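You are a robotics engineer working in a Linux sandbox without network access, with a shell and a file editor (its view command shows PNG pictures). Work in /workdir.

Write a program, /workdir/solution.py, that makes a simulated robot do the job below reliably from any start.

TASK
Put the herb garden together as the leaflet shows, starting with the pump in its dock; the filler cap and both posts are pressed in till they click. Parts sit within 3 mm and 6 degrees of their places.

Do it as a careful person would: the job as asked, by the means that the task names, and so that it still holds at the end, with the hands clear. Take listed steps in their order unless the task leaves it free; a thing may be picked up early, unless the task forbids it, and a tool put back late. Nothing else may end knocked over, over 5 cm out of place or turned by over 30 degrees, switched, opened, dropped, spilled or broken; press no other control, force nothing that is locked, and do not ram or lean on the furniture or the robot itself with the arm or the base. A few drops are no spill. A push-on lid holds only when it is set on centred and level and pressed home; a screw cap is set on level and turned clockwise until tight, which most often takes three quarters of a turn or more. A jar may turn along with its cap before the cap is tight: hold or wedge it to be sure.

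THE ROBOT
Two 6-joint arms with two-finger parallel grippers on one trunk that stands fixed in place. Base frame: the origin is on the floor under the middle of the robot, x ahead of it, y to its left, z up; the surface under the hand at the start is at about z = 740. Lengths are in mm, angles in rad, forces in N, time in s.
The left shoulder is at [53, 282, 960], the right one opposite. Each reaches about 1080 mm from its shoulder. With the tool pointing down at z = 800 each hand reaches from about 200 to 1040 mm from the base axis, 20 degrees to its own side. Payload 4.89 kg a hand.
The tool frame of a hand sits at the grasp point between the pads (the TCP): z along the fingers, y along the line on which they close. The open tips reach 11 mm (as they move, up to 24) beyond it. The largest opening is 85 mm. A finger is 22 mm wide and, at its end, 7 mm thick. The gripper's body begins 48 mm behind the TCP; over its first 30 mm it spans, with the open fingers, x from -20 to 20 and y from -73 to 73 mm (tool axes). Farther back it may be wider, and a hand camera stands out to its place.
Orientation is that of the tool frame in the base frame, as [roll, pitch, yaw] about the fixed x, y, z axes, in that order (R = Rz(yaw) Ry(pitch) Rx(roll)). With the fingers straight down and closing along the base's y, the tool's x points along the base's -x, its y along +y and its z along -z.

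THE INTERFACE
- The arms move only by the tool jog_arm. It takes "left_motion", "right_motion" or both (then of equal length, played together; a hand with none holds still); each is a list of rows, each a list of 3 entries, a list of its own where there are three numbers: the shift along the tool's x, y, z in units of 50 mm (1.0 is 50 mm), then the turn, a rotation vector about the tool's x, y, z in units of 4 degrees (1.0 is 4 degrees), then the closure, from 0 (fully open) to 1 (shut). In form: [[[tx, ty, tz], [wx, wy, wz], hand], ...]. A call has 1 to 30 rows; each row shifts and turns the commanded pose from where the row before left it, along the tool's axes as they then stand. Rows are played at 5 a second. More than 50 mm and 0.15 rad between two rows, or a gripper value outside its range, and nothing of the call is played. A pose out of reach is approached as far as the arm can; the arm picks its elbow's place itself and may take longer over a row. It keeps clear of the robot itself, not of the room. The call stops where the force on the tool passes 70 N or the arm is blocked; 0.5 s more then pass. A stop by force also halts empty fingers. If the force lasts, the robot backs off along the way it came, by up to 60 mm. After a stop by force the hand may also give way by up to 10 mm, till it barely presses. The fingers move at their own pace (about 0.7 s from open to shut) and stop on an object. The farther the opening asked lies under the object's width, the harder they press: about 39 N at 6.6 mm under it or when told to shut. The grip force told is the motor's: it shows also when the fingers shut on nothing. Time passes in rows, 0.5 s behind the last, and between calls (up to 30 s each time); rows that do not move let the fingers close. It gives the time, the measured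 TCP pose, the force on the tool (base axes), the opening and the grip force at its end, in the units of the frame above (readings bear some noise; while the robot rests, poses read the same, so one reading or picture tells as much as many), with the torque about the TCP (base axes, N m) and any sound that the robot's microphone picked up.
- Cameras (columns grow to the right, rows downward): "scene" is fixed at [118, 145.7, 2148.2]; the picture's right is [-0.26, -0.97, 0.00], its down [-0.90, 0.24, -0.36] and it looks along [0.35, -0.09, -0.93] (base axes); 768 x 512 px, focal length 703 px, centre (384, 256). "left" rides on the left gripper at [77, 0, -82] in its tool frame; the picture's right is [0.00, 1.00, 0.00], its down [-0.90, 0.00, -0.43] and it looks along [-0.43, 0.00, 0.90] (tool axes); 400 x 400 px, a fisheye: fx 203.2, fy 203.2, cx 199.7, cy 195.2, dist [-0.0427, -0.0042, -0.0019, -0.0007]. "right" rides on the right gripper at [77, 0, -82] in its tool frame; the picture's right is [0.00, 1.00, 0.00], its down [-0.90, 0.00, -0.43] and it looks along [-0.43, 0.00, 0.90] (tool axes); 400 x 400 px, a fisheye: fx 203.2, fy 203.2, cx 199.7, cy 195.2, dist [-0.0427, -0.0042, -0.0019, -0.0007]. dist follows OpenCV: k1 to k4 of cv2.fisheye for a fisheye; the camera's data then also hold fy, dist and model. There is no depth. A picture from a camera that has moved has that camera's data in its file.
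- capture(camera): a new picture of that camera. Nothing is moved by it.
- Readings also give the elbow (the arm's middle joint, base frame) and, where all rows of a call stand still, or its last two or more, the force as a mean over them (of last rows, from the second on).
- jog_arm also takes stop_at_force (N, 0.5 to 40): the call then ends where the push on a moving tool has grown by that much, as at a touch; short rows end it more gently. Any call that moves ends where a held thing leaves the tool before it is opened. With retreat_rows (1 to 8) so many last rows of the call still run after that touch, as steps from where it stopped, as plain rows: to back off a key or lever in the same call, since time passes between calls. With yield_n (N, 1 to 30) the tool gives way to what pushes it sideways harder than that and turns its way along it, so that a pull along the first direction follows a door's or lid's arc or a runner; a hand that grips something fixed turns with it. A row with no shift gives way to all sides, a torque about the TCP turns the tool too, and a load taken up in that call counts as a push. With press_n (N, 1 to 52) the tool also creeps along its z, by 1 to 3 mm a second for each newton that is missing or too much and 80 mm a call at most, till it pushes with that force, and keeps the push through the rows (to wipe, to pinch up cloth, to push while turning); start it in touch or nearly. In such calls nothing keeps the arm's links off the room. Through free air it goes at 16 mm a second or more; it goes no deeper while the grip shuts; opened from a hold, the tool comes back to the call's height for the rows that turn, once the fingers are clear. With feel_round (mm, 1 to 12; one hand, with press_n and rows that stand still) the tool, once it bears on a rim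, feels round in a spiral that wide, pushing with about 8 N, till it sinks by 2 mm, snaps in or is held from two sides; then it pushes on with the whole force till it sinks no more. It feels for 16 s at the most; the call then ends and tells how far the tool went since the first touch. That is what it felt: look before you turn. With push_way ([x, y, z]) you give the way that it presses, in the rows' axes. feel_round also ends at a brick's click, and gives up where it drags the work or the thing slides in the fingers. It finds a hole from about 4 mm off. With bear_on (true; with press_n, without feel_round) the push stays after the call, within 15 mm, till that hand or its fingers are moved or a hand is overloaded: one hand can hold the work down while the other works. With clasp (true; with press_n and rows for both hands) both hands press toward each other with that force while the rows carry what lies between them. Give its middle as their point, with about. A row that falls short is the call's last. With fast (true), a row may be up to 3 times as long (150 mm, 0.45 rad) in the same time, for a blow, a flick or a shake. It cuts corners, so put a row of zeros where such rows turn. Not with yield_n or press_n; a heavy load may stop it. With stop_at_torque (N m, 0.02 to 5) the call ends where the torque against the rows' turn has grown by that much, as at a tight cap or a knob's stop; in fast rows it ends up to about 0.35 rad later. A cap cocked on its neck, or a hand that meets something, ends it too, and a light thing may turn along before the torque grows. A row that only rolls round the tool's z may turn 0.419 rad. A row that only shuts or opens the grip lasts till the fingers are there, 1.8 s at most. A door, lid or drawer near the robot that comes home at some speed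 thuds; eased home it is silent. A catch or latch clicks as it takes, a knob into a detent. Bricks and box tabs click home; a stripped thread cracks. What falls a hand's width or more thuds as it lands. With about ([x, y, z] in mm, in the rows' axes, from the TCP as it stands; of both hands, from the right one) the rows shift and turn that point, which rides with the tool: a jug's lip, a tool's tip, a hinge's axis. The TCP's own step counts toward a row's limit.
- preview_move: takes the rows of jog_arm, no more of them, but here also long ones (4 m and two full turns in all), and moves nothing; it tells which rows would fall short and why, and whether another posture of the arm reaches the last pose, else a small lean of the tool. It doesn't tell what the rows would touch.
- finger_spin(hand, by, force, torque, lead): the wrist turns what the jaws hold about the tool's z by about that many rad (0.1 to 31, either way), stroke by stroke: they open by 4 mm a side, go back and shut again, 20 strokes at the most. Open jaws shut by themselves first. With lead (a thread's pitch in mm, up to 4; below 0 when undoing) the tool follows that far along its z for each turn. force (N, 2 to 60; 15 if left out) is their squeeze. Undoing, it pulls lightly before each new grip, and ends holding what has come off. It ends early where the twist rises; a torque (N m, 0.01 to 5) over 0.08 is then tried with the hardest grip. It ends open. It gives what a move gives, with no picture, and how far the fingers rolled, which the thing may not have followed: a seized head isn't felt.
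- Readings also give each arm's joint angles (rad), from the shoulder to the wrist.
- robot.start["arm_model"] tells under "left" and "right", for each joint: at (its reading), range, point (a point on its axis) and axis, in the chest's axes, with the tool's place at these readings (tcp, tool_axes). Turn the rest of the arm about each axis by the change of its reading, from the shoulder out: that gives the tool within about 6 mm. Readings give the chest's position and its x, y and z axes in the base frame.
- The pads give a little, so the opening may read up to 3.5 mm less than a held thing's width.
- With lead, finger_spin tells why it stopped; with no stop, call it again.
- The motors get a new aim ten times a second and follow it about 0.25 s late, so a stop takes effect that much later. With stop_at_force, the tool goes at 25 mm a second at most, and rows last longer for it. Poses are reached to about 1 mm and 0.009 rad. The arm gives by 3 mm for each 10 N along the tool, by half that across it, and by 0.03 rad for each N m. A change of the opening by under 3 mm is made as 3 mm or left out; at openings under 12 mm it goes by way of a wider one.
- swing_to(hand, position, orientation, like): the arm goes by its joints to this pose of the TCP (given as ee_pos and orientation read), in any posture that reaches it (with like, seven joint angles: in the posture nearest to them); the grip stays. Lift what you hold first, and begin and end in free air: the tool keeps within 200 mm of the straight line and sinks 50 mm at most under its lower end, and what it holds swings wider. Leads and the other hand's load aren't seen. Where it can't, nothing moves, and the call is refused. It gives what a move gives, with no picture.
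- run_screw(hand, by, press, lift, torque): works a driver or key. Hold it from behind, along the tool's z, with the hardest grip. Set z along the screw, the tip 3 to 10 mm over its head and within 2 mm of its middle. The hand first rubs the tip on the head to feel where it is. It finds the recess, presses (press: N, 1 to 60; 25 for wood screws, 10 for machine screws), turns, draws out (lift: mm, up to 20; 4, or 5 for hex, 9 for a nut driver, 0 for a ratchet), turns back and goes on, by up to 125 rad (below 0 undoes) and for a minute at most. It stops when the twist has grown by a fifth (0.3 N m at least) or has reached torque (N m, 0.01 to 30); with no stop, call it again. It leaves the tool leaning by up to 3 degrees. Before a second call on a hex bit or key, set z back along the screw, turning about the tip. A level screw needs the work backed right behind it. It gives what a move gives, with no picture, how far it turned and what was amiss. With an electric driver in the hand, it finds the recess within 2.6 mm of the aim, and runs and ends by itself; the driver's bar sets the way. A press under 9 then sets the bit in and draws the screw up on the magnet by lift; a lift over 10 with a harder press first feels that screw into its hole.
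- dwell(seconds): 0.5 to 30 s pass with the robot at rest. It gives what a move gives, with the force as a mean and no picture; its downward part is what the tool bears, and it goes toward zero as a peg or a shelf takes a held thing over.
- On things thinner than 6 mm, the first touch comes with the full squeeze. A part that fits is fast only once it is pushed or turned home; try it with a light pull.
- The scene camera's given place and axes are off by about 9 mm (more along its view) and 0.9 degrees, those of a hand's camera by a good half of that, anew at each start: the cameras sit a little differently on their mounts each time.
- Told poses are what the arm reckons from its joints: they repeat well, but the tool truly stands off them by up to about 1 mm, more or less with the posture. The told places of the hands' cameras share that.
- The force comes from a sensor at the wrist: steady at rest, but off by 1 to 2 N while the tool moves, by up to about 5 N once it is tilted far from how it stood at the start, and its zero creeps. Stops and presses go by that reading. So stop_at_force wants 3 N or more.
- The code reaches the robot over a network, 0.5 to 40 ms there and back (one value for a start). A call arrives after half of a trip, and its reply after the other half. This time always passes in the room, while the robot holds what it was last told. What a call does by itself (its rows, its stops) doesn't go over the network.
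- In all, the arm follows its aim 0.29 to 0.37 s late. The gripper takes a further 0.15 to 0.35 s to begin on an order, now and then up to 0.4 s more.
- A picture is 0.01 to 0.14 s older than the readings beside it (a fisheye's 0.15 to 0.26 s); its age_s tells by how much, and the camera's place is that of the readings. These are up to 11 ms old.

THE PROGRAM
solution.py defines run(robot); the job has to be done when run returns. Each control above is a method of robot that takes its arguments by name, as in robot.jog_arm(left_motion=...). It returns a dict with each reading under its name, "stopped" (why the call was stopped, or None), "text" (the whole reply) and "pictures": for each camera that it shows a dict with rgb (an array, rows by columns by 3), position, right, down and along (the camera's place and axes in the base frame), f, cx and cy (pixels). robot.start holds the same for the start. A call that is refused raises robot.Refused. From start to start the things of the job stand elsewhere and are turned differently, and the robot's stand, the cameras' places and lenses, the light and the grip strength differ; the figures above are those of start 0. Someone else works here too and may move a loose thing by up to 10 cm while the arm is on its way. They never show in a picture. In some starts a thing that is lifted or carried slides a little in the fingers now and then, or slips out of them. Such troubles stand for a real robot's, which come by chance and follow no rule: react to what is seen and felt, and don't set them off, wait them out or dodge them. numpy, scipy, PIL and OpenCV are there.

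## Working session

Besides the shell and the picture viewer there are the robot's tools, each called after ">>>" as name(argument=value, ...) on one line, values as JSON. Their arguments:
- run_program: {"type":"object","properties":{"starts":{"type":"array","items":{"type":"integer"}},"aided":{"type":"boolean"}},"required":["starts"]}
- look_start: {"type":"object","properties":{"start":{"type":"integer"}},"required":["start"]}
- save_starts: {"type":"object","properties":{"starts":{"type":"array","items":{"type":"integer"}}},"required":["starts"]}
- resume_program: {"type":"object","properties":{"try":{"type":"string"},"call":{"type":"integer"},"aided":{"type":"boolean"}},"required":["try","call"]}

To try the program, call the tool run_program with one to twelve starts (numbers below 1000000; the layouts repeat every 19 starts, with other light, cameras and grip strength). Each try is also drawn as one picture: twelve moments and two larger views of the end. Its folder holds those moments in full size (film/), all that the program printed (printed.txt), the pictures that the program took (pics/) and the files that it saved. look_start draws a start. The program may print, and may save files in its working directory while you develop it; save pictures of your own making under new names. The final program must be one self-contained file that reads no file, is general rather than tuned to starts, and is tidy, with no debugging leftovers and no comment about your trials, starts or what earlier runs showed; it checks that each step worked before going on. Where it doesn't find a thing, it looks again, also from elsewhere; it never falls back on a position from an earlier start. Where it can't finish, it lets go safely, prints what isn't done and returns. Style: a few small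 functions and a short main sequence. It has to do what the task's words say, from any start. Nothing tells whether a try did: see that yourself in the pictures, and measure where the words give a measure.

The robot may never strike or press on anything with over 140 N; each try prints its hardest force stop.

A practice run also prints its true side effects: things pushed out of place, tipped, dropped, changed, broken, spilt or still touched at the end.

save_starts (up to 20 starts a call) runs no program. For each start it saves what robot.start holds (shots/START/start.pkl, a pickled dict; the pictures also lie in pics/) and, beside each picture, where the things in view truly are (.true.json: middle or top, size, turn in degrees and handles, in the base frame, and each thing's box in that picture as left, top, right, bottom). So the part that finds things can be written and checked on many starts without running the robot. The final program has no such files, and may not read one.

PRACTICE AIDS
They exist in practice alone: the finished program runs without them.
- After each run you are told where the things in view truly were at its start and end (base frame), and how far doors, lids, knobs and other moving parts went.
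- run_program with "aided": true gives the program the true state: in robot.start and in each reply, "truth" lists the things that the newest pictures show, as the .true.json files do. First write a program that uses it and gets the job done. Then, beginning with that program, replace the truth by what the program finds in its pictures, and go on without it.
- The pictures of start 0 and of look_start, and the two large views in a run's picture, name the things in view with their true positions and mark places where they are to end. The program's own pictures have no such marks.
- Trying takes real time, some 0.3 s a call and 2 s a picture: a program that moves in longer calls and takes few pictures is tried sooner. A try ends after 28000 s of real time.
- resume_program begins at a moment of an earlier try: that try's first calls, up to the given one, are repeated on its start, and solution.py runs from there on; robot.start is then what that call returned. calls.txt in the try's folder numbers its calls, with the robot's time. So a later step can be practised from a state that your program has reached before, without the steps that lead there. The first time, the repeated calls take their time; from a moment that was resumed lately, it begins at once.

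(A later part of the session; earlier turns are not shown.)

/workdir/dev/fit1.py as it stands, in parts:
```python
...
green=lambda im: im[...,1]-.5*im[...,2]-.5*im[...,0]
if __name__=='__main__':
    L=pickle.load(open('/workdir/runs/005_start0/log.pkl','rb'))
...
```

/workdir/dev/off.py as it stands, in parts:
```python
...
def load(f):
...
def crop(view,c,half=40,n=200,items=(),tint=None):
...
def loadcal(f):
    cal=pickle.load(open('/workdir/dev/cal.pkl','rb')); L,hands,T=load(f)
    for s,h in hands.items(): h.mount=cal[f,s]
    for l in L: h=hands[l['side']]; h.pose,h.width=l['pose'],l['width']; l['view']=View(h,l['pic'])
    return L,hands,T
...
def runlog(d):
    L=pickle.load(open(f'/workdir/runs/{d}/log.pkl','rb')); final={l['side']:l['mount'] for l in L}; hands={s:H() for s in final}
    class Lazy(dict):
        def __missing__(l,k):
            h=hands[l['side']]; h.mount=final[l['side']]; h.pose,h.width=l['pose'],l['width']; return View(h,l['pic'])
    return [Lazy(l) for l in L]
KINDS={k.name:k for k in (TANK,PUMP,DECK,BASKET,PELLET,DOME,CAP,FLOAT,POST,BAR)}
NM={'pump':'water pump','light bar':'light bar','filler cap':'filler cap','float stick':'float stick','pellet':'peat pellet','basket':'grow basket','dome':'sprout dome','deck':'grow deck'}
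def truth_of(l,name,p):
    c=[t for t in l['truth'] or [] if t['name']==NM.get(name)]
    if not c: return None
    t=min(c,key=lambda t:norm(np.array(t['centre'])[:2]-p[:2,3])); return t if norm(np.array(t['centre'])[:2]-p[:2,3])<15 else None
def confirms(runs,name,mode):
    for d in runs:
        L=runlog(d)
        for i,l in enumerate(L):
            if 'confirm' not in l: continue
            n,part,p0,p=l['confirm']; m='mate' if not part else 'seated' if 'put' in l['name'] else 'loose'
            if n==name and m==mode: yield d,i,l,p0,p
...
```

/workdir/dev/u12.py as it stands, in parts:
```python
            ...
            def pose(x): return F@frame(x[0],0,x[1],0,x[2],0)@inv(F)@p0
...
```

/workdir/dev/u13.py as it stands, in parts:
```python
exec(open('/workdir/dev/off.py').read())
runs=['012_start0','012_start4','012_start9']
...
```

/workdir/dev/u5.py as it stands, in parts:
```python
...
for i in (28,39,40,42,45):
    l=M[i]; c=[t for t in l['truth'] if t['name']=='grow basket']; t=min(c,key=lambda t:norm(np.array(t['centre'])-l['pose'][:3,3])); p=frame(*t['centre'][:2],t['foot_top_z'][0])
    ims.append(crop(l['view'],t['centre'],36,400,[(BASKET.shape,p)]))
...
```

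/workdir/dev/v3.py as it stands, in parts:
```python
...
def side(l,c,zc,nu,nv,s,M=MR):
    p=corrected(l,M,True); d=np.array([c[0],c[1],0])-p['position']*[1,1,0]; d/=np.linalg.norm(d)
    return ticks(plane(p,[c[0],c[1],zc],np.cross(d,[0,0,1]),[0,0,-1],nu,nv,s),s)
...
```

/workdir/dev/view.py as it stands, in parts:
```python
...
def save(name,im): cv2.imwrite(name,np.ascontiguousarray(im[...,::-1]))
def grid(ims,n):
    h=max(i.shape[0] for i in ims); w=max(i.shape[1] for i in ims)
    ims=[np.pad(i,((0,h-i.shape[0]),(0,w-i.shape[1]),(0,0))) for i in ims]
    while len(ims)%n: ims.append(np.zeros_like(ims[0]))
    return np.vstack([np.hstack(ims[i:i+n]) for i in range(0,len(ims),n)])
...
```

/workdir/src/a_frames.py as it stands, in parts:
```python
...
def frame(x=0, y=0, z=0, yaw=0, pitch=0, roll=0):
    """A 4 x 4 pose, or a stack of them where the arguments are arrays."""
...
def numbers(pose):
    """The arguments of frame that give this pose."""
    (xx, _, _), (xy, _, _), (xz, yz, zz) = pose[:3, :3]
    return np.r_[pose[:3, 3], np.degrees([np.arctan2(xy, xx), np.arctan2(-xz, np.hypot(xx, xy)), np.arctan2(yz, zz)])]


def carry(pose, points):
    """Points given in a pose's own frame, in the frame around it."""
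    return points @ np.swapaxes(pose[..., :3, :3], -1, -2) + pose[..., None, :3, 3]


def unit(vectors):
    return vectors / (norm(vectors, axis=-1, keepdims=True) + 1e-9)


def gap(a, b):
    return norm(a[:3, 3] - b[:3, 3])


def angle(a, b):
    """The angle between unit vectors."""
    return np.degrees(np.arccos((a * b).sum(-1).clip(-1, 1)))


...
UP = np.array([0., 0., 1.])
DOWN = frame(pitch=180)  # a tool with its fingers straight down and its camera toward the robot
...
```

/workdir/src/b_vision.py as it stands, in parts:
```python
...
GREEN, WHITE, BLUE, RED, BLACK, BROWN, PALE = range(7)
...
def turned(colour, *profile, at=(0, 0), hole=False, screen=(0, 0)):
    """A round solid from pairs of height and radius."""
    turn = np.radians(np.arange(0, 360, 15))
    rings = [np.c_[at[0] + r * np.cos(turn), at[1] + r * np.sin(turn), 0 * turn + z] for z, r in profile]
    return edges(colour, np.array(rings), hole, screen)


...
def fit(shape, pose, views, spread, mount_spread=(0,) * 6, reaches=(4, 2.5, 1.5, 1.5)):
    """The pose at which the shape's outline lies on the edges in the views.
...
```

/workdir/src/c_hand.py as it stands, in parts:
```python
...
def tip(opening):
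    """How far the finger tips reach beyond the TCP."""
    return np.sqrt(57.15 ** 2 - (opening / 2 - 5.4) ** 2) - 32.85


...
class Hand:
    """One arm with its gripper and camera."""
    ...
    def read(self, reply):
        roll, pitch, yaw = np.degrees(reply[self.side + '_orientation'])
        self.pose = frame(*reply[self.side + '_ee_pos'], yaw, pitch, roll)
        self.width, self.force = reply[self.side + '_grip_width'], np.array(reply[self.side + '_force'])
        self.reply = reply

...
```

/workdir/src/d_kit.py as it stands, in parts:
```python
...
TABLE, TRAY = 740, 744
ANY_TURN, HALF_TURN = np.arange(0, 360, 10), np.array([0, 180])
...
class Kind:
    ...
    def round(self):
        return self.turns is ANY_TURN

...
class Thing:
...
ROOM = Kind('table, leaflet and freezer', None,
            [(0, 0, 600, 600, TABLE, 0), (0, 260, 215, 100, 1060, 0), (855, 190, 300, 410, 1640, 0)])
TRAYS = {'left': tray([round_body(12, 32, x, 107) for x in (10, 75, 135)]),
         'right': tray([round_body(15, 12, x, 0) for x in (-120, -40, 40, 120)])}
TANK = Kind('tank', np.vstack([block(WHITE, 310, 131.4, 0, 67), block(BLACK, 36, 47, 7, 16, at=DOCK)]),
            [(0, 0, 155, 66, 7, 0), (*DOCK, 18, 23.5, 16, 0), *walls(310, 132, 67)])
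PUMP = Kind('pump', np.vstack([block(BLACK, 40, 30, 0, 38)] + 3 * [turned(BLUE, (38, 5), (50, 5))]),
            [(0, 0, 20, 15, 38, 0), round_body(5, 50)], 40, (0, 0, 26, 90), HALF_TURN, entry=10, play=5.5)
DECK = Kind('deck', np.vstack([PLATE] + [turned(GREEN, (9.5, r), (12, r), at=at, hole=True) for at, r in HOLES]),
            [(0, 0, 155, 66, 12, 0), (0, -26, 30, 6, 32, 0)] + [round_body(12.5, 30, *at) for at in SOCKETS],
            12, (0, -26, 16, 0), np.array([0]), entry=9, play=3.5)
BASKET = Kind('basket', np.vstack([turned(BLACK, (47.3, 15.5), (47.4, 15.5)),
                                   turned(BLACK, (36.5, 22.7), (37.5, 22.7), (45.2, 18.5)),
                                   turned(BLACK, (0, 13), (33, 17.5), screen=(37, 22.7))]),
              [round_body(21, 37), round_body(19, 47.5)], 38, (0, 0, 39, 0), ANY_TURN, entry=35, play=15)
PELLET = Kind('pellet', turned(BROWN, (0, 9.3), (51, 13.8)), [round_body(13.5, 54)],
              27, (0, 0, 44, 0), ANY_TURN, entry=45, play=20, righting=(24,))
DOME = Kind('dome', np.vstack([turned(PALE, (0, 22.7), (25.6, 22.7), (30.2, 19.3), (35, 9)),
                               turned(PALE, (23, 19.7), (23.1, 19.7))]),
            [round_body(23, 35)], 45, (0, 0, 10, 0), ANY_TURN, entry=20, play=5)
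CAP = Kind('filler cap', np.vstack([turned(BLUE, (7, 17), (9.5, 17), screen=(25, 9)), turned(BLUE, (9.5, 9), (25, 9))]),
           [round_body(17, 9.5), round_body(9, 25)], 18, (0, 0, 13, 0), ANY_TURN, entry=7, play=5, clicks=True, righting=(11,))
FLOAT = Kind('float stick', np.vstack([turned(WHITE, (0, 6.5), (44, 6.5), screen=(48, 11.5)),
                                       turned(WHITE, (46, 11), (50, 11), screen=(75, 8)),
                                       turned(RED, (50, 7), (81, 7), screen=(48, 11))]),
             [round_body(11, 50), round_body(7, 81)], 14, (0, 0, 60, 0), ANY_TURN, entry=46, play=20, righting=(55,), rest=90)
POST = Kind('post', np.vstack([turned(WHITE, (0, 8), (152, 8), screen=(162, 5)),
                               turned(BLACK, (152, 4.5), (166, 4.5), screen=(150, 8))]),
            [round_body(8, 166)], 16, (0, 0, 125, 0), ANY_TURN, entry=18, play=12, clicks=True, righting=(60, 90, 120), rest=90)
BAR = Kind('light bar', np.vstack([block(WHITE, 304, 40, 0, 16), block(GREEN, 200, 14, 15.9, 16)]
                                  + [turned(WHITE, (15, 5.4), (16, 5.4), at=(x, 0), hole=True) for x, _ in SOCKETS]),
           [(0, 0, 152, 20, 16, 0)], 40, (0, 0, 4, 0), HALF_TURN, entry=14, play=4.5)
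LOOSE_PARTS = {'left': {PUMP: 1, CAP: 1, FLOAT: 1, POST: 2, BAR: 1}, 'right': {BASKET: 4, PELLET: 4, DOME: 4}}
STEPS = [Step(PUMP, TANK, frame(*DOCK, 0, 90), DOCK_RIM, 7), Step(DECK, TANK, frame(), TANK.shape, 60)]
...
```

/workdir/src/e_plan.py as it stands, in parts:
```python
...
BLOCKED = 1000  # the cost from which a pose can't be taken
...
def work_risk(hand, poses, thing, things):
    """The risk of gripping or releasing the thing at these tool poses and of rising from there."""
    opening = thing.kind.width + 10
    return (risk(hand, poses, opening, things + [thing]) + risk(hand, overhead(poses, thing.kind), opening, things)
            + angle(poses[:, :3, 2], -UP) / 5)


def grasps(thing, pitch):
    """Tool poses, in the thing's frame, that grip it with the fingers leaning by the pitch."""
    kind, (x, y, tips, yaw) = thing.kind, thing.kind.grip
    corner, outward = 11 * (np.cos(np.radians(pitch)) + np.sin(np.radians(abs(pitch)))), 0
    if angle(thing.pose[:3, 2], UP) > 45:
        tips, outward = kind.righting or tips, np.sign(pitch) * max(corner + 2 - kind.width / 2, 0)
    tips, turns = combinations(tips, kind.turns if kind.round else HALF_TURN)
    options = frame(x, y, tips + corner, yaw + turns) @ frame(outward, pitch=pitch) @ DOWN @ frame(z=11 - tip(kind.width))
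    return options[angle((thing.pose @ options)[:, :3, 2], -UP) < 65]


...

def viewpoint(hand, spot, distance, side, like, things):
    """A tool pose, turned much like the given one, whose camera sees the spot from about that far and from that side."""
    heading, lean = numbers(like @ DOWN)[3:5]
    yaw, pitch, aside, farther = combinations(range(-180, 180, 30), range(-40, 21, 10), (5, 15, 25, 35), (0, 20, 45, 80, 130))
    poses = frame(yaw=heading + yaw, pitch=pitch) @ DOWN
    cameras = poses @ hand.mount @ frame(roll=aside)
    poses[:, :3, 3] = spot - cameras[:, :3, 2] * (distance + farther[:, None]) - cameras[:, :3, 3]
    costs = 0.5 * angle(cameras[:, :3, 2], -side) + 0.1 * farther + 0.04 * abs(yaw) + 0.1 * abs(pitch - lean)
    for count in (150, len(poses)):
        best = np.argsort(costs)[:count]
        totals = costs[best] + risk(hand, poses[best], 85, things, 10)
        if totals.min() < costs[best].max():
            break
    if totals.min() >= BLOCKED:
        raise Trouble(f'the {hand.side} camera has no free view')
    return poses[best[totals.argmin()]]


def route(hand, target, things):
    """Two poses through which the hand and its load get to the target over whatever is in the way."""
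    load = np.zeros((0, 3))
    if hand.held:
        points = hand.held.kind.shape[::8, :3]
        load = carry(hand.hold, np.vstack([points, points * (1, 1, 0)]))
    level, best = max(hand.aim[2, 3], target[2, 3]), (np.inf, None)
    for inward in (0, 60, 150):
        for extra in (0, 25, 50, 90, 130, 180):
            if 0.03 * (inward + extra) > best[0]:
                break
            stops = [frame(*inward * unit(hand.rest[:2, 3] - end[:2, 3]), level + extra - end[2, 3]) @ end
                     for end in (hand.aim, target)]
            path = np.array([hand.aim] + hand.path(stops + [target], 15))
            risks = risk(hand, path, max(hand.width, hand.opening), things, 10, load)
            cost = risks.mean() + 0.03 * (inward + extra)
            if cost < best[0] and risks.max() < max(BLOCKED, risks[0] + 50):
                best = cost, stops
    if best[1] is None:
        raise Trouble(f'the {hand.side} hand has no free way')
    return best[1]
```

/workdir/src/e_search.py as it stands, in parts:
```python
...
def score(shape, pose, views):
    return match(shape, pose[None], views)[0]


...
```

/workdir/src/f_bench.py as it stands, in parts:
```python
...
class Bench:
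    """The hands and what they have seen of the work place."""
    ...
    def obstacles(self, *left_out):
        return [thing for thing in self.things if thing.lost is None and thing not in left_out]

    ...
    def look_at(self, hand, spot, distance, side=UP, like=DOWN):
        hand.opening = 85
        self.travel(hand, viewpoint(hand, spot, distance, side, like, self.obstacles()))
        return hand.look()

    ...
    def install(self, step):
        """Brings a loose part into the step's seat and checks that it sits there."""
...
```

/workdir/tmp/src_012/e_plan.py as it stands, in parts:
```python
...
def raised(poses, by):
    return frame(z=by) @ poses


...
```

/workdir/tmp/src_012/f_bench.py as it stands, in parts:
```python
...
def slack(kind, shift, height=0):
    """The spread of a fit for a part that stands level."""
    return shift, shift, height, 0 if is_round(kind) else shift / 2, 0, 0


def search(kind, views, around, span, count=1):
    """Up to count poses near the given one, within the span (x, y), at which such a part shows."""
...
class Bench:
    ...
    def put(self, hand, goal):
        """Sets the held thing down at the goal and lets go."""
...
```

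```bash
cd /workdir && python - <<'P'
s=open('src/e_plan.py').read()
a=s.index("def grasps("); b=s.index("def viewpoint(")
s=s[:a]+'''def grasps(thing):
    """Sets of tool poses, in the thing's frame, that grip it; those of a set differ only by a turn about the thing."""
    kind, (x, y, tips, yaw) = thing.kind, thing.kind.grip
    fallen = angle(thing.pose[:3, 2], UP) > 45
    for pitch in sorted(range(-70, 71, 10), key=abs):
        corner = 11 * (np.cos(np.radians(pitch)) + np.sin(np.radians(abs(pitch))))
        outward = fallen * np.sign(pitch) * max(corner + 2 - kind.width / 2, 0)
        for height in fallen and kind.righting or [tips]:
            options = frame(x, y, height + corner, yaw + (kind.turns if kind.round else HALF_TURN))
            options = options @ frame(outward, pitch=pitch) @ DOWN @ frame(z=11 - tip(kind.width))
            options = options[angle((thing.pose @ options)[:, :3, 2], -UP) < 65]
            if len(options):
                yield options


def release(hand, kind, hold, goal, others):
    """The cost and the best tool pose in which a part, held like this, is at the goal."""
    tools = goal @ frame(yaw=kind.turns) @ inv(hold)
    costs = work_risk(hand, tools, Thing(kind, goal), others)
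    return costs.min(), tools[costs.argmin()]


def plan(hands, thing, goal, others):
    """The cost, hand and grasp (in the thing's frame) of the best way to bring the thing to the goal."""
    best = BLOCKED, None, None
    for options in grasps(thing):
        tools = thing.pose @ options
        repeats = sum(10 * np.exp(-2 * norm(tools[:, :3, :3] - tool[:3, :3], axis=(1, 2))) for tool in thing.tried)
        for hand in hands:
            crossing = 12 * (hand.out * thing.pose[1, 3] < hand.out * goal[1, 3] - 50)
            if crossing + angle(options[0, :3, 2], -UP) / 5 > best[0]:
                continue
            costs = crossing + repeats + work_risk(hand, tools, thing, others)
            for i in costs.argsort()[:1 if thing.kind.round else 2]:
                if costs[i] < best[0]:
                    cost = costs[i] + release(hand, thing.kind, inv(options[i]), goal, others)[0]
                    best = min(best, (cost, hand, options[i]), key=lambda way: way[0])
    return best


'''+s[b:]
open('src/e_plan.py','w').write(s)
P
cat > dev/t9.py <<'P'
exec(open('/workdir/dev/off.py').read())
import json
TK=pickle.load(open('/workdir/dev/tanks.pkl','rb'))
class Rb: pass
def world(i):
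    rb=Rb(); rb.start=pickle.load(open(f'/workdir/shots/{i}/start.pkl','rb')); b=Bench(rb)
    th={}
    for c in ('scene','left','right'):
        for t in json.load(open(f'/workdir/shots/{i}/pics/000_{c}.true.json'))['things']: th[(t['name'],tuple(t['centre']))]=t
    K={'water pump':PUMP,'grow deck':DECK,'grow basket':BASKET,'peat pellet':PELLET,'sprout dome':DOME,'float stick':FLOAT,'light bar':BAR}
    things=[Thing(K[t['name']],frame(*t['centre'][:2],t['foot_top_z'][0],t['yaw'])) for t in th.values() if t['name'] in K]
    deck=[t for t in things if t.kind is DECK][0]
    things+=[Thing(CAP,deck.pose@frame(-58,172)),Thing(POST,deck.pose@frame(75,172)),Thing(POST,deck.pose@frame(135,172))]
    if not any(t.kind is FLOAT for t in things): things.append(Thing(FLOAT,deck.pose@frame(10,172)))
    tp=frame(round((TK[i][0]+5-5)/50)*50-5,round((TK[i][1]+13.5)/50)*50-13.5,740,-90); tank=Thing(TANK,tp); room=Thing(ROOM,raised(tp,-740))
    things+=[tank,room,Thing(TRAYS['left'],deck.pose@frame(0,65,-4)),Thing(TRAYS['right'],frame(tp[0,3]-35,tp[1,3]-327,740))]
    b.things=things; b.bases={TANK:tank,DECK:deck,ROOM:room}
    for h in b.hands: h.aim=h.pose=h.rest
    return b
def fake(b,out):
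    def play(s,poses,**k):
        s.aim=s.pose=poses[-1]; s.width=s.opening or getattr(b,'_w',0); s.clicked=True; s.reply['stopped']=None; return None
    Hand.play=play; Hand.look=lambda s:None
    def creep(s,t,step,force):
        s.aim=s.pose=raised(t,7) if force==9 else t; s.clicked=True; return force!=5
    Hand.creep=creep
    def locate(hand,kind,shape,pose,tool):
        b._w=kind.width
        size, points = abs(shape[:, :2]).max(), carry(pose, shape[:, :3]); spot=np.r_[points.mean(0)[:2], points[:, 2].max()]
        b.look_at(hand, spot, max(125, 1.3 * size), like=tool); d=(hand.pose@hand.mount)[:3,3]-spot
        ob=angle(unit(d),UP)
        if ob>12 or norm(d)>max(125,1.3*size)+50: out.append(f'({ob:.0f}°{norm(d):.0f})')
        return pose
    b.locate=locate; b.calibrate=lambda *a:None
    def find(t): t.lost=None
    b.find=find
    take=b.take
    def _take(h,t,g):
        out.append(f'{h.side[0]}{numbers(g@DOWN)[4]:.0f}'); b._t=t; b._g=g; b._p=t.pose; take(h,t,g)
    b.take=_take; put=b.put
    def _put(h,goal,*a):
        t=h.held; o=b.obstacles(t); c=work_risk(h,(b._p@b._g)[None],Thing(t.kind,b._p),o)[0]+release(h,t.kind,h.hold,goal,o)[0]; out.append(f'/{c:.0f}'); return put(h,goal,*a)
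    b.put=_put
if __name__=='__main__':
  for i in (map(int,sys.argv[1:]) if sys.argv[1:] else range(19)):
    b=world(i); out=[]; fake(b,out); t0=time.time(); tp=b.bases[TANK].pose
    for step in STEPS:
        if not any(t.kind is step.kind and not t.step for t in b.things): out.append(' -'); continue
        out.append(f' {step.kind.name[:2]}:')
        try: b.install(step)
        except Trouble as e:
            out.append(f'!!{e}')
            for h in b.hands: h.held=None; h.aim=h.pose=h.rest
            for t in b.things: t.lost=None
    print(f'{i} {tp[0,3]:.0f},{tp[1,3]:.0f}:',''.join(out),round(time.time()-t0),flush=True)
P
export OMP_NUM_THREADS=1; (python dev/t9.py 0 1 2 3 4 5 6 7 8 9 > /tmp/o1 2>&1 &  python dev/t9.py 10 11 12 13 14 15 16 17 18 > /tmp/o2 2>&1; wait); cat /tmp/o1 /tmp/o2
```

```text
0 745,-14:  pu:l-10/34 de:l-0/16 ba:r-10/20 ba:r-0/18 ba:r-0/18 ba:r-0/18 pe:r-10/27 pe:r-0/28 pe:r-0/27 pe:r-0/27 do:r-10/24 do:r-10/31 do:r20/32 do:r-20/29 fi:l-10/22 fl:l-0/13 po:l-20/22 po:l-0/12 li:l-20/34 40
1 845,-14:  pu:l-0/14r-0/27 de:l-10/23 ba:r-20/26 ba:r-20/25 ba:r-10/23 ba:r-10/23 pe:r-20/34 pe:r-20/32 pe:r-10/30 pe:r-10/28 do:r-20/32 do:r-20/33 do:r-20/35 do:r-20/29 fi:l-20/26 fl:l-20/22 po:(30°145)l-40/32 po:l-10/20 li:l-30/52 58
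2 895,-64:  pu:l-0/15r-10/34 de:l-40/36 ba:r-30/28 ba:r-20/28 ba:r-20/29 ba:r-20/28 pe:r-30/36 pe:r-20/34 pe:r-20/33 pe:r-20/32 do:r-30/35 do:r-20/37 do:r-20/36 do:r-20/33 fi:l-30/33 fl:l-10/18 po:(29°145)l-60/44 po:l-20/26 li:l-10/38r60/51 69
3 745,86:  pu:l-0/27 de:l-0/16 ba:(21°125)r-20/24 ba:r-10/22 ba:r-0/22 ba:r-0/19 pe:r-20/31 pe:r-10/29 pe:r-10/29 pe:r-0/27 do:r-20/29 do:r-20/33 do:r30/41 do:r-20!!the right hand has no free way fi:l-0/20 fl:l-10/18 po:l-10/17 po:l-0/12 li:l-20/35 46
4 795,-114:  pu:l-0/15r-0/25 de:l-10/24 ba:r-0/20 ba:r-0/19 ba:r-0/18 ba:r-0/19 pe:r-10/27 pe:r-0/28 pe:r-0/27 pe:r-0/27 do:r-0/22 do:r-10/27 do:r-10/29 do:r-10/25 fi:l-20/28 fl:l-10/19 po:(40°145)l-40/35 po:l-10/18 li:l-30/48 46
5 895,-114:  pu:l-0/15r-0/31 de:l-40/42 ba:r-20/26 ba:r-20/26 ba:r-10/27 ba:r-20/33 pe:r-20/34 pe:r-20/33 pe:r-20/32 pe:r-10/31 do:r-20/32 do:r-20/35 do:r-20/37 do:r-20/31 fi:l-40/37 fl:l-20/22 po:(50°255)l-60/63 po:l-30/27 li:l-20/37r50/48 82
6 895,-14:  pu:l-0/15r-10/38 de:l-30/32 ba:r-30/31 ba:(31°125)r-30/29 ba:r-20/28 ba:r-20/27 pe:r-30/38 pe:(31°125)r-30/36 pe:r-20/34 pe:r-20/32 do:r-30/40 do:(31°125)r-30/39 do:r-20/39 do:r-30!!the right hand has no free way fi:l-30/29 fl:l-10/17 po:l-50/38 po:l-20/24 li:l-20/41r60/54 72
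7 845,-114:  pu:r-20/38 de:l-30/31 ba:r-10/23 ba:r-10/22 ba:r-0/21 ba:r-0/20 pe:r-10/30 pe:r-10/29 pe:r-10/29 pe:r-10/28 do:r-10/27 do:r-10/28 do:r-10/30 do:r-10/25 fi:l-30/32 fl:l-10/20 po:(40°205)l-60/42 po:l-20/22 li:l-20/41r-20/32 45
8 845,-14:  pu:l-0/14r-0/27 de:l-10/23 ba:r-20/26 ba:r-20/26 ba:r-10/24 ba:r-10/26 pe:r-20/34 pe:r-20/32 pe:r-10/30 pe:r-10/30 do:r-20/32 do:r-20/34 do:r-10/34 do:r-20/29 fi:l-20/26 fl:l-0/13 po:(31°145)l-40/32 po:l-10/20 li:l-30/53 59
9 795,-64:  pu:l-0/14r-0/25 de:l-0/20 ba:r-10/21 ba:r-0/21 ba:r-0/19 ba:r-0/21 pe:r-10/29 pe:r-10/28 pe:r-0/28 pe:r-0/27 do:r-10/24 do:r-10/27 do:r-10/31 do:r-20/29 fi:l-20/25 fl:l-0/13 po:(30°125)l-30/31 po:l-0/17 li:l-30/43 46
10 845,-14:  pu:l-0/14r-0/27 de:l-10/23 ba:r-20/27 ba:r-20/26 ba:r-10/23 ba:r-20/26 pe:r-20/34 pe:r-20/32 pe:r-20/35 pe:r-10/30 do:r-20/32 do:r-20/33 do:r-10/33 do:r-20/31 fi:l-20/26 fl:l-10/17 po:(31°145)l-40/32 po:l-10/19 li:l-30/50 59
11 745,36:  pu:l-10/30 de:l-0/16 ba:r-10/22 ba:r-10/21 ba:r-0/19 ba:r-0/18 pe:r-10/29 pe:r-10/28 pe:r-10/28 pe:r-0/26 do:r-10/26 do:r-20/32 do:r-20/33 do:r-20/28 fi:l-10/23 fl:l-0/12 po:l-10/19 po:l-0/12 li:l-20/37 39
12 845,-114:  pu:l-0/14r-0/26 de:l-30/31 ba:r-10/23 ba:r-10/22 ba:r-0/21 ba:r-10/22 pe:r-10/30 pe:r-10/29 pe:r-10/29 pe:r-10/28 do:r-10/27 do:r-20/32 do:r-20/36 do:r-10/27 fi:l-30/32 fl:l-10/17 po:(41°205)l-60/42 po:l-20/22 li:l-20/40r-20/32 49
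13 745,-64:  pu:l-20/40 de:l-0/16 ba:r-0/18 ba:r-0/18 ba:r-0/19 ba:r-0/18 pe:r-0/27 pe:r-0/27 pe:r-0/27 pe:r-10/28 do:r-0/24 do:r-20/32 do:r-10/28 do:r-20/28 fi:l-10/23 fl:l-0/12 po:l-30/26 po:l-0/12 li:l-20/37 40
14 745,-114:  pu:r-20/36 de:l-0/18 ba:r-0/17 ba:r-0/18 ba:r-0/18 ba:r-0/18 pe:r-0/26 pe:r-0/27 pe:r-0/27 pe:r-10/27 do:r-0/20 do:r-10/27 do:r20/32 do:r-20/33 fi:l-20/26 fl:l-0/15 po:(30°125)l-30/30 po:l-0/14 li:l-30/40 40
15 795,-14:  pu:l-20/45 de:l-0/17 ba:r-10/23 ba:r-10/22 ba:r-0/21 ba:r-10/21 pe:r-10/31 pe:r-10/28 pe:r-30!!the right hand has no free way pe:r30/37 do:r-10/27 do:r-20/31 do:r-20/32 do:r-20/28 fi:l-10/24 fl:l-0/12 po:l-30/27 po:l-0/14 li:l-20/40 46
16 745,86:  pu:l-0/27 de:l-0/16 ba:(20°125)r-20/24 ba:r-10/23 ba:r-0/21 ba:r-0/19 pe:r-20/31 pe:r-10/29 pe:r-10/29 pe:r-0/27 do:r-20/29 do:r-10/29 do:r-20!!the right hand has no free way do:r20/31 fi:l-0/21 fl:l-0/13 po:l-10/17 po:l-0/12 li:l-20/36 45
17 795,-14:  pu:l-20/45 de:l-0/17 ba:r-10/23 ba:r-10/22 ba:r-0/20 ba:r-10/21 pe:r-10/31 pe:r-10/29 pe:r-10/28 pe:r-10/28 do:r-10/28 do:r-20/32 do:r-20/37 do:r-10/26 fi:l-10/23 fl:l-0/13 po:l-30/27 po:l-0/15 li:l-20/38 46
18 795,36:  pu:l-20/37 de:l-0/16 ba:r-20/25 ba:r-10/24 ba:r-10/22 ba:r-10/22 pe:r-20/32 pe:r-10/31 pe:r-10/29 pe:r-10/27 do:r-20/30 do:r-10/32 do:r-20/35 do:r-20!!the right hand has no free way fi:l-10/22 fl:l-0/12 po:l-20/23 po:l-0/14 li:l-20/36 48
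```

```bash
cd /workdir && sed -i 's/for inward in (0, 60, 150):/for inward in (0, 60, 150, 280):/' src/e_plan.py && cat > dev/v4.py <<'P'
exec(open('/workdir/dev/off.py').read())
# survey search on the logged views of runs
for d in sys.argv[1:]:
    L=runlog(d); t0=time.time()
    first=[l['view'] for l in L[:1]]
    dk=search(DECK,first,frame(780,250,TRAY),(220,250)); tk=search(TANK,first,frame(820,0,TABLE,-90),(220,220))
    print(d,[numbers(p)[[0,1,3]] for p in dk+tk],round(time.time()-t0))
    for side in ('left','right'):
        ls=[l for l in L[:25] if 'survey' in l['name'] and l['side']==side][:3]; vs=[l['view'] for l in ls]
        x,y=dk[0][:2,3]+(0,140) if side=='left' else tk[0][:2,3]+(-20,-330)
        t0=time.time(); tr=search(TRAYS[side],vs,frame(x,y,TABLE),(120,120)); o=[f'tray {numbers(p)[[0,1,3]]} {score(TRAYS[side].shape,p,vs):.2f}' for p in tr]
        for k,c in LOOSE_PARTS[side].items():
            f=search(k,vs,frame(x,y,TRAY),(260,210),c); o.append(f'{k.name[:3]}{len(f)}/{c}')
            for p in f:
                t=next((t for l in ls for t in [truth_of(l,k.name,p)] if t),None)
                o.append(f"{score(k.shape,p,vs):.2f}"+(f"e{norm(np.array(t['centre'][:2])-p[:2,3]):.0f}" if t else ''))
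        print('  ',*o,round(time.time()-t0))
P
export OMP_NUM_THREADS=1; (python dev/v4.py 012_start0 012_start3 012_start4 012_start9 > /tmp/o1 2>&1 &  python dev/t9.py 3 6 15 16 18 > /tmp/o2 2>&1; wait); cat /tmp/o1; grep -o '^[0-9]* \|!![a-z ]*' /tmp/o2 | tr '\n' ' '
```

```text
/workdir/src/b_vision.py:97: RuntimeWarning: invalid value encountered in divide
  return hits / np.maximum(seen, 0.5 * whole / len(views) + 1)
012_start0 [array([702.5 , 249.59,   2.42]), array([744.86, -12.06, -90.25])] 3
   tray [698.53 313.8    2.45] 0.77 pum1/1 0.71e1 fil1/1 0.53 flo1/1 0.80e0 pos2/2 0.69 0.59 lig1/1 0.93e2 16
   tray [ 717.04 -339.85   -1.97] 0.76 bas4/4 0.87e0 0.87e0 0.82e0 0.82e0 pel4/4 0.92e1 0.90e1 0.83e0 0.82e0 dom4/4 0.80e1 0.75e3 0.71e2 0.61e2 7
012_start3 [array([681.46, 350.95,  -0.14]), array([746.24,  86.46, -89.62])] 3
   tray [684.63 415.39  -0.34] 0.80 pum1/1 0.77e2 fil1/1 0.60 flo1/1 0.87e1 pos1/2 0.49 lig1/1 0.92e1 17
   bas0/4 pel0/4 dom0/4 0
012_start4 [array([744.97, 177.65,   3.76]), array([ 796.75, -112.29,  -89.94])] 3
   tray [741.45 241.73   3.78] 0.76 pum1/1 0.73e1 fil1/1 0.64 flo1/1 0.89e1 pos2/2 0.62 0.58 lig1/1 0.93e1 17
   tray [ 759.85 -441.53    0.05] 0.70 bas4/4 0.87e1 0.84e1 0.83e1 0.78e1 pel4/4 0.89e1 0.85e1 0.81e1 0.69e1 dom4/4 0.66e1 0.64e1 0.60e3 0.59e2 7
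012_start9 [array([749.96, 207.34,   3.05]), array([796.49, -63.25, -89.7 ])] 3
   tray [746.97 271.38   3.05] 0.77 pum1/1 0.76e2 fil1/1 0.62 flo1/1 0.90e1 pos2/2 0.59 0.47 lig1/1 0.94e1 16
   tray [ 760.08 -390.78   -0.08] 0.79 bas4/4 0.89e0 0.86e0 0.85e0 0.81e1 pel4/4 0.92e0 0.91e0 0.90e0 0.84e0 dom4/4 0.71e5 0.68e2 0.66e1 0.57e2 7
3  6  15  16  18  
```

```bash
cd /workdir && cat > dev/v5.py <<'P'
exec(open('/workdir/dev/off.py').read())
ims=[]
for d in ['012_start3','012_start9']:
    L=runlog(d); ls=[l for l in L[:25] if 'survey' in l['name'] and l['side']=='left'][:3]
    deck=[p for n,p,_ in ls[0]['things'] if n=='deck'][0]
    vs=[l['view'] for l in ls]; ps=[fit(POST.shape,deck@frame(x,172),vs,slack(POST,3)) for x in (75,135)]
    print([(numbers(inv(deck)@p)[:3],[round(score(POST.shape,p,[v]),2) for v in vs]) for p in ps])
    for v in vs: ims.append(crop(v,(deck@frame(100,172,80))[:3,3],130,400,[(POST.shape,p) for p in ps]))
save('/tmp/a.png',grid(ims,3))
P
python dev/v5.py
```

```text
[(array([ 75.27, 171.33,   0.  ]), [np.float64(0.18), np.float64(0.62), np.float64(0.62)]), (array([134.7 , 171.59,   0.  ]), [np.float64(0.41), np.float64(0.32), np.float64(0.54)])]
[(array([ 75.11, 171.18,   0.  ]), [np.float64(0.32), np.float64(0.68), np.float64(0.67)]), (array([134.49, 171.61,   0.  ]), [np.float64(0.23), np.float64(0.43), np.float64(0.64)])]
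```

View /tmp/a.png

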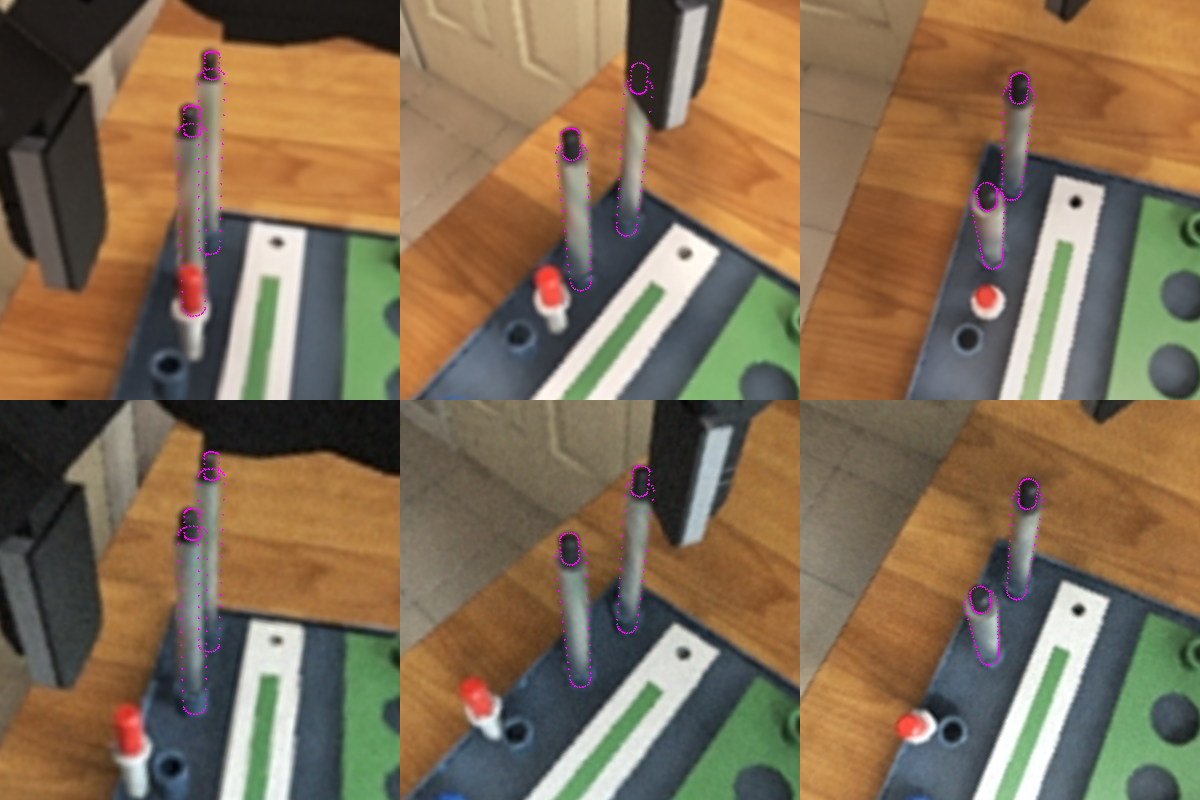

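```bash
cd /workdir && cat > dev/v6.py <<'P'
exec(open('/workdir/dev/off.py').read())
def post(c,r=8,foot=0):
    t=turned(c,*[(z,r) for z in np.linspace(0,152,7)],screen=(162,5)); t=t[t[:,2]>=foot]
    return np.vstack([t,turned(BLACK,(152,4.5),(166,4.5),screen=(150,8))])
S={'old':POST.shape,'white':post(WHITE,8,1),'pale':post(PALE,8,1),'pale0':post(PALE)}
R={k:[] for k in S}; E={k:[] for k in S}
for f in sorted(glob.glob('/workdir/runs/008_*/log.pkl')):
    L,hands,T=loadcal(f); dk=[t for t in T if t['name']=='grow deck'][0]; deck=frame(*dk['centre'][:2],744,dk['yaw'])
    vs=[l['view'] for l in L if l['side']=='left' and 'surv' in l['name']][:3] or [l['view'] for l in L if l['side']=='left'][-3:]
    for k,sh in S.items():
        for x in (75,135):
            p=fit(sh,deck@frame(x,172),vs,slack(POST,3)); R[k].append(score(sh,p,vs)); E[k].append(numbers(inv(deck@frame(x,172))@p)[:2])
for k in S: print(k,np.sort(R[k]),np.mean(E[k],0),np.std(E[k],0))
for mode in ('loose','seated'):
  for k,sh in S.items():
    print(mode,k,*[f"{score(sh,q,[l['view']]):.2f}/{gap(q,p0):.1f}" for d,i,l,p0,p in confirms(['012_start0','012_start4','012_start9'],'post',mode) for q in [fit(sh,p0,[l['view']],slack(POST,2))]])
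P
python dev/v6.py
```

```text
old [-0.17 -0.17 -0.16 -0.14 -0.11 -0.07  0.01  0.07  0.09  0.09  0.1   0.11  0.12  0.13  0.15  0.21  0.24  0.25  0.33  0.35] [-0.42 -0.95] [3.74 3.99]
white [-0.13 -0.1  -0.07  0.    0.01  0.01  0.02  0.03  0.06  0.06  0.1   0.11  0.12  0.14  0.14  0.16  0.17  0.17  0.24  0.27] [-0.27 -1.65] [1.14 2.31]
pale [-0.24 -0.21 -0.18 -0.11 -0.1  -0.08 -0.07 -0.02 -0.01 -0.01  0.    0.02  0.02  0.02  0.09  0.1   0.11  0.14  0.17  0.23] [-0.15 -1.24] [0.8  3.14]
pale0 [-0.43 -0.4  -0.36 -0.29 -0.24 -0.2  -0.14 -0.13 -0.13 -0.11 -0.11 -0.1  -0.08 -0.06 -0.04  0.07  0.08  0.09  0.16  0.22] [ 0.94 -1.33] [8.89 2.24]
loose old 0.68/1.4 0.72/2.0 0.77/0.7 0.62/1.2 0.60/1.4 0.71/0.9
loose white 0.77/1.3 0.75/2.0 0.81/0.7 0.72/1.2 0.72/1.6 0.82/1.0
loose pale 0.80/0.4 0.86/1.9 0.85/0.7 0.88/1.2 0.72/1.6 0.88/0.8
loose pale0 0.80/1.3 0.85/1.9 0.85/0.7 0.85/1.2 0.74/1.4 0.83/0.8
seated old 0.58/1.8 0.48/6.4 0.67/0.9 0.55/0.2 0.72/0.5
seated white 0.49/0.8 0.63/6.5 0.74/0.7 0.52/0.1 0.74/0.5
seated pale 0.79/0.9 0.83/6.7 0.91/1.5 0.83/3.0 0.94/0.5
seated pale0 0.78/0.9 0.68/6.6 0.86/1.4 0.79/0.6 0.91/0.5
```

```bash
cd /workdir && python - <<'P'
exec(open('/workdir/dev/off.py').read())
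L,hands,T=loadcal('/workdir/runs/008_start19/log.pkl'); print([(l['name'],l['side'][0]) for l in L]); print([t for t in T if t['name']=='grow deck'][:1])
P
```

```text
[('over', 'l'), ('over', 'l'), ('deck', 'l'), ('deck', 'l'), ('deck', 'l'), ('deck', 'l'), ('deck', 'l'), ('deck2', 'l'), ('deck2', 'l'), ('deck2', 'l'), ('row', 'l'), ('row', 'l'), ('row', 'l'), ('hover', 'l'), ('hover', 'l'), ('hover', 'l'), ('tankL', 'l'), ('tankL', 'l'), ('tank', 'r'), ('tank', 'r'), ('tank', 'r'), ('tank', 'r'), ('tray', 'r'), ('tray', 'r'), ('tray', 'r'), ('hover', 'r'), ('hover', 'r'), ('hover', 'r'), ('hover', 'r'), ('hover', 'r'), ('hover', 'r')]
[{'name': 'grow deck', 'centre': [702.0, 249.0, 760.0], 'size': [310.0, 132.0, 32.0], 'yaw': 3.0, 'tilt': 0, 'foot_top_z': [744.0, 776.0]}]
```

```bash
cd /workdir && sed -i "s/vs=\[l\['view'\] for l in L if l\['side'\]=='left' and 'surv'.*/vs=V(L,'row')/" dev/v6.py && python dev/v6.py | head -4
```

```text
old [0.4  0.48 0.5  0.54 0.55 0.56 0.56 0.57 0.58 0.6  0.6  0.61 0.61 0.63 0.63 0.63 0.64 0.64 0.65 0.67] [-0.37 -0.94] [1.13 1.06]
white [0.47 0.56 0.57 0.57 0.58 0.62 0.63 0.64 0.65 0.66 0.66 0.66 0.67 0.67 0.67 0.68 0.68 0.71 0.72 0.73] [-0.26 -0.9 ] [1.09 1.05]
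pale [0.52 0.54 0.58 0.68 0.68 0.68 0.69 0.7  0.7  0.77 0.78 0.79 0.8  0.81 0.81 0.82 0.83 0.83 0.84 0.85] [-0.61 -0.93] [1.13 1.06]
pale0 [0.44 0.47 0.49 0.6  0.61 0.62 0.62 0.63 0.64 0.7  0.73 0.73 0.75 0.75 0.75 0.75 0.76 0.77 0.79 0.8 ] [-0.54 -0.91] [1.07 1.07]
```

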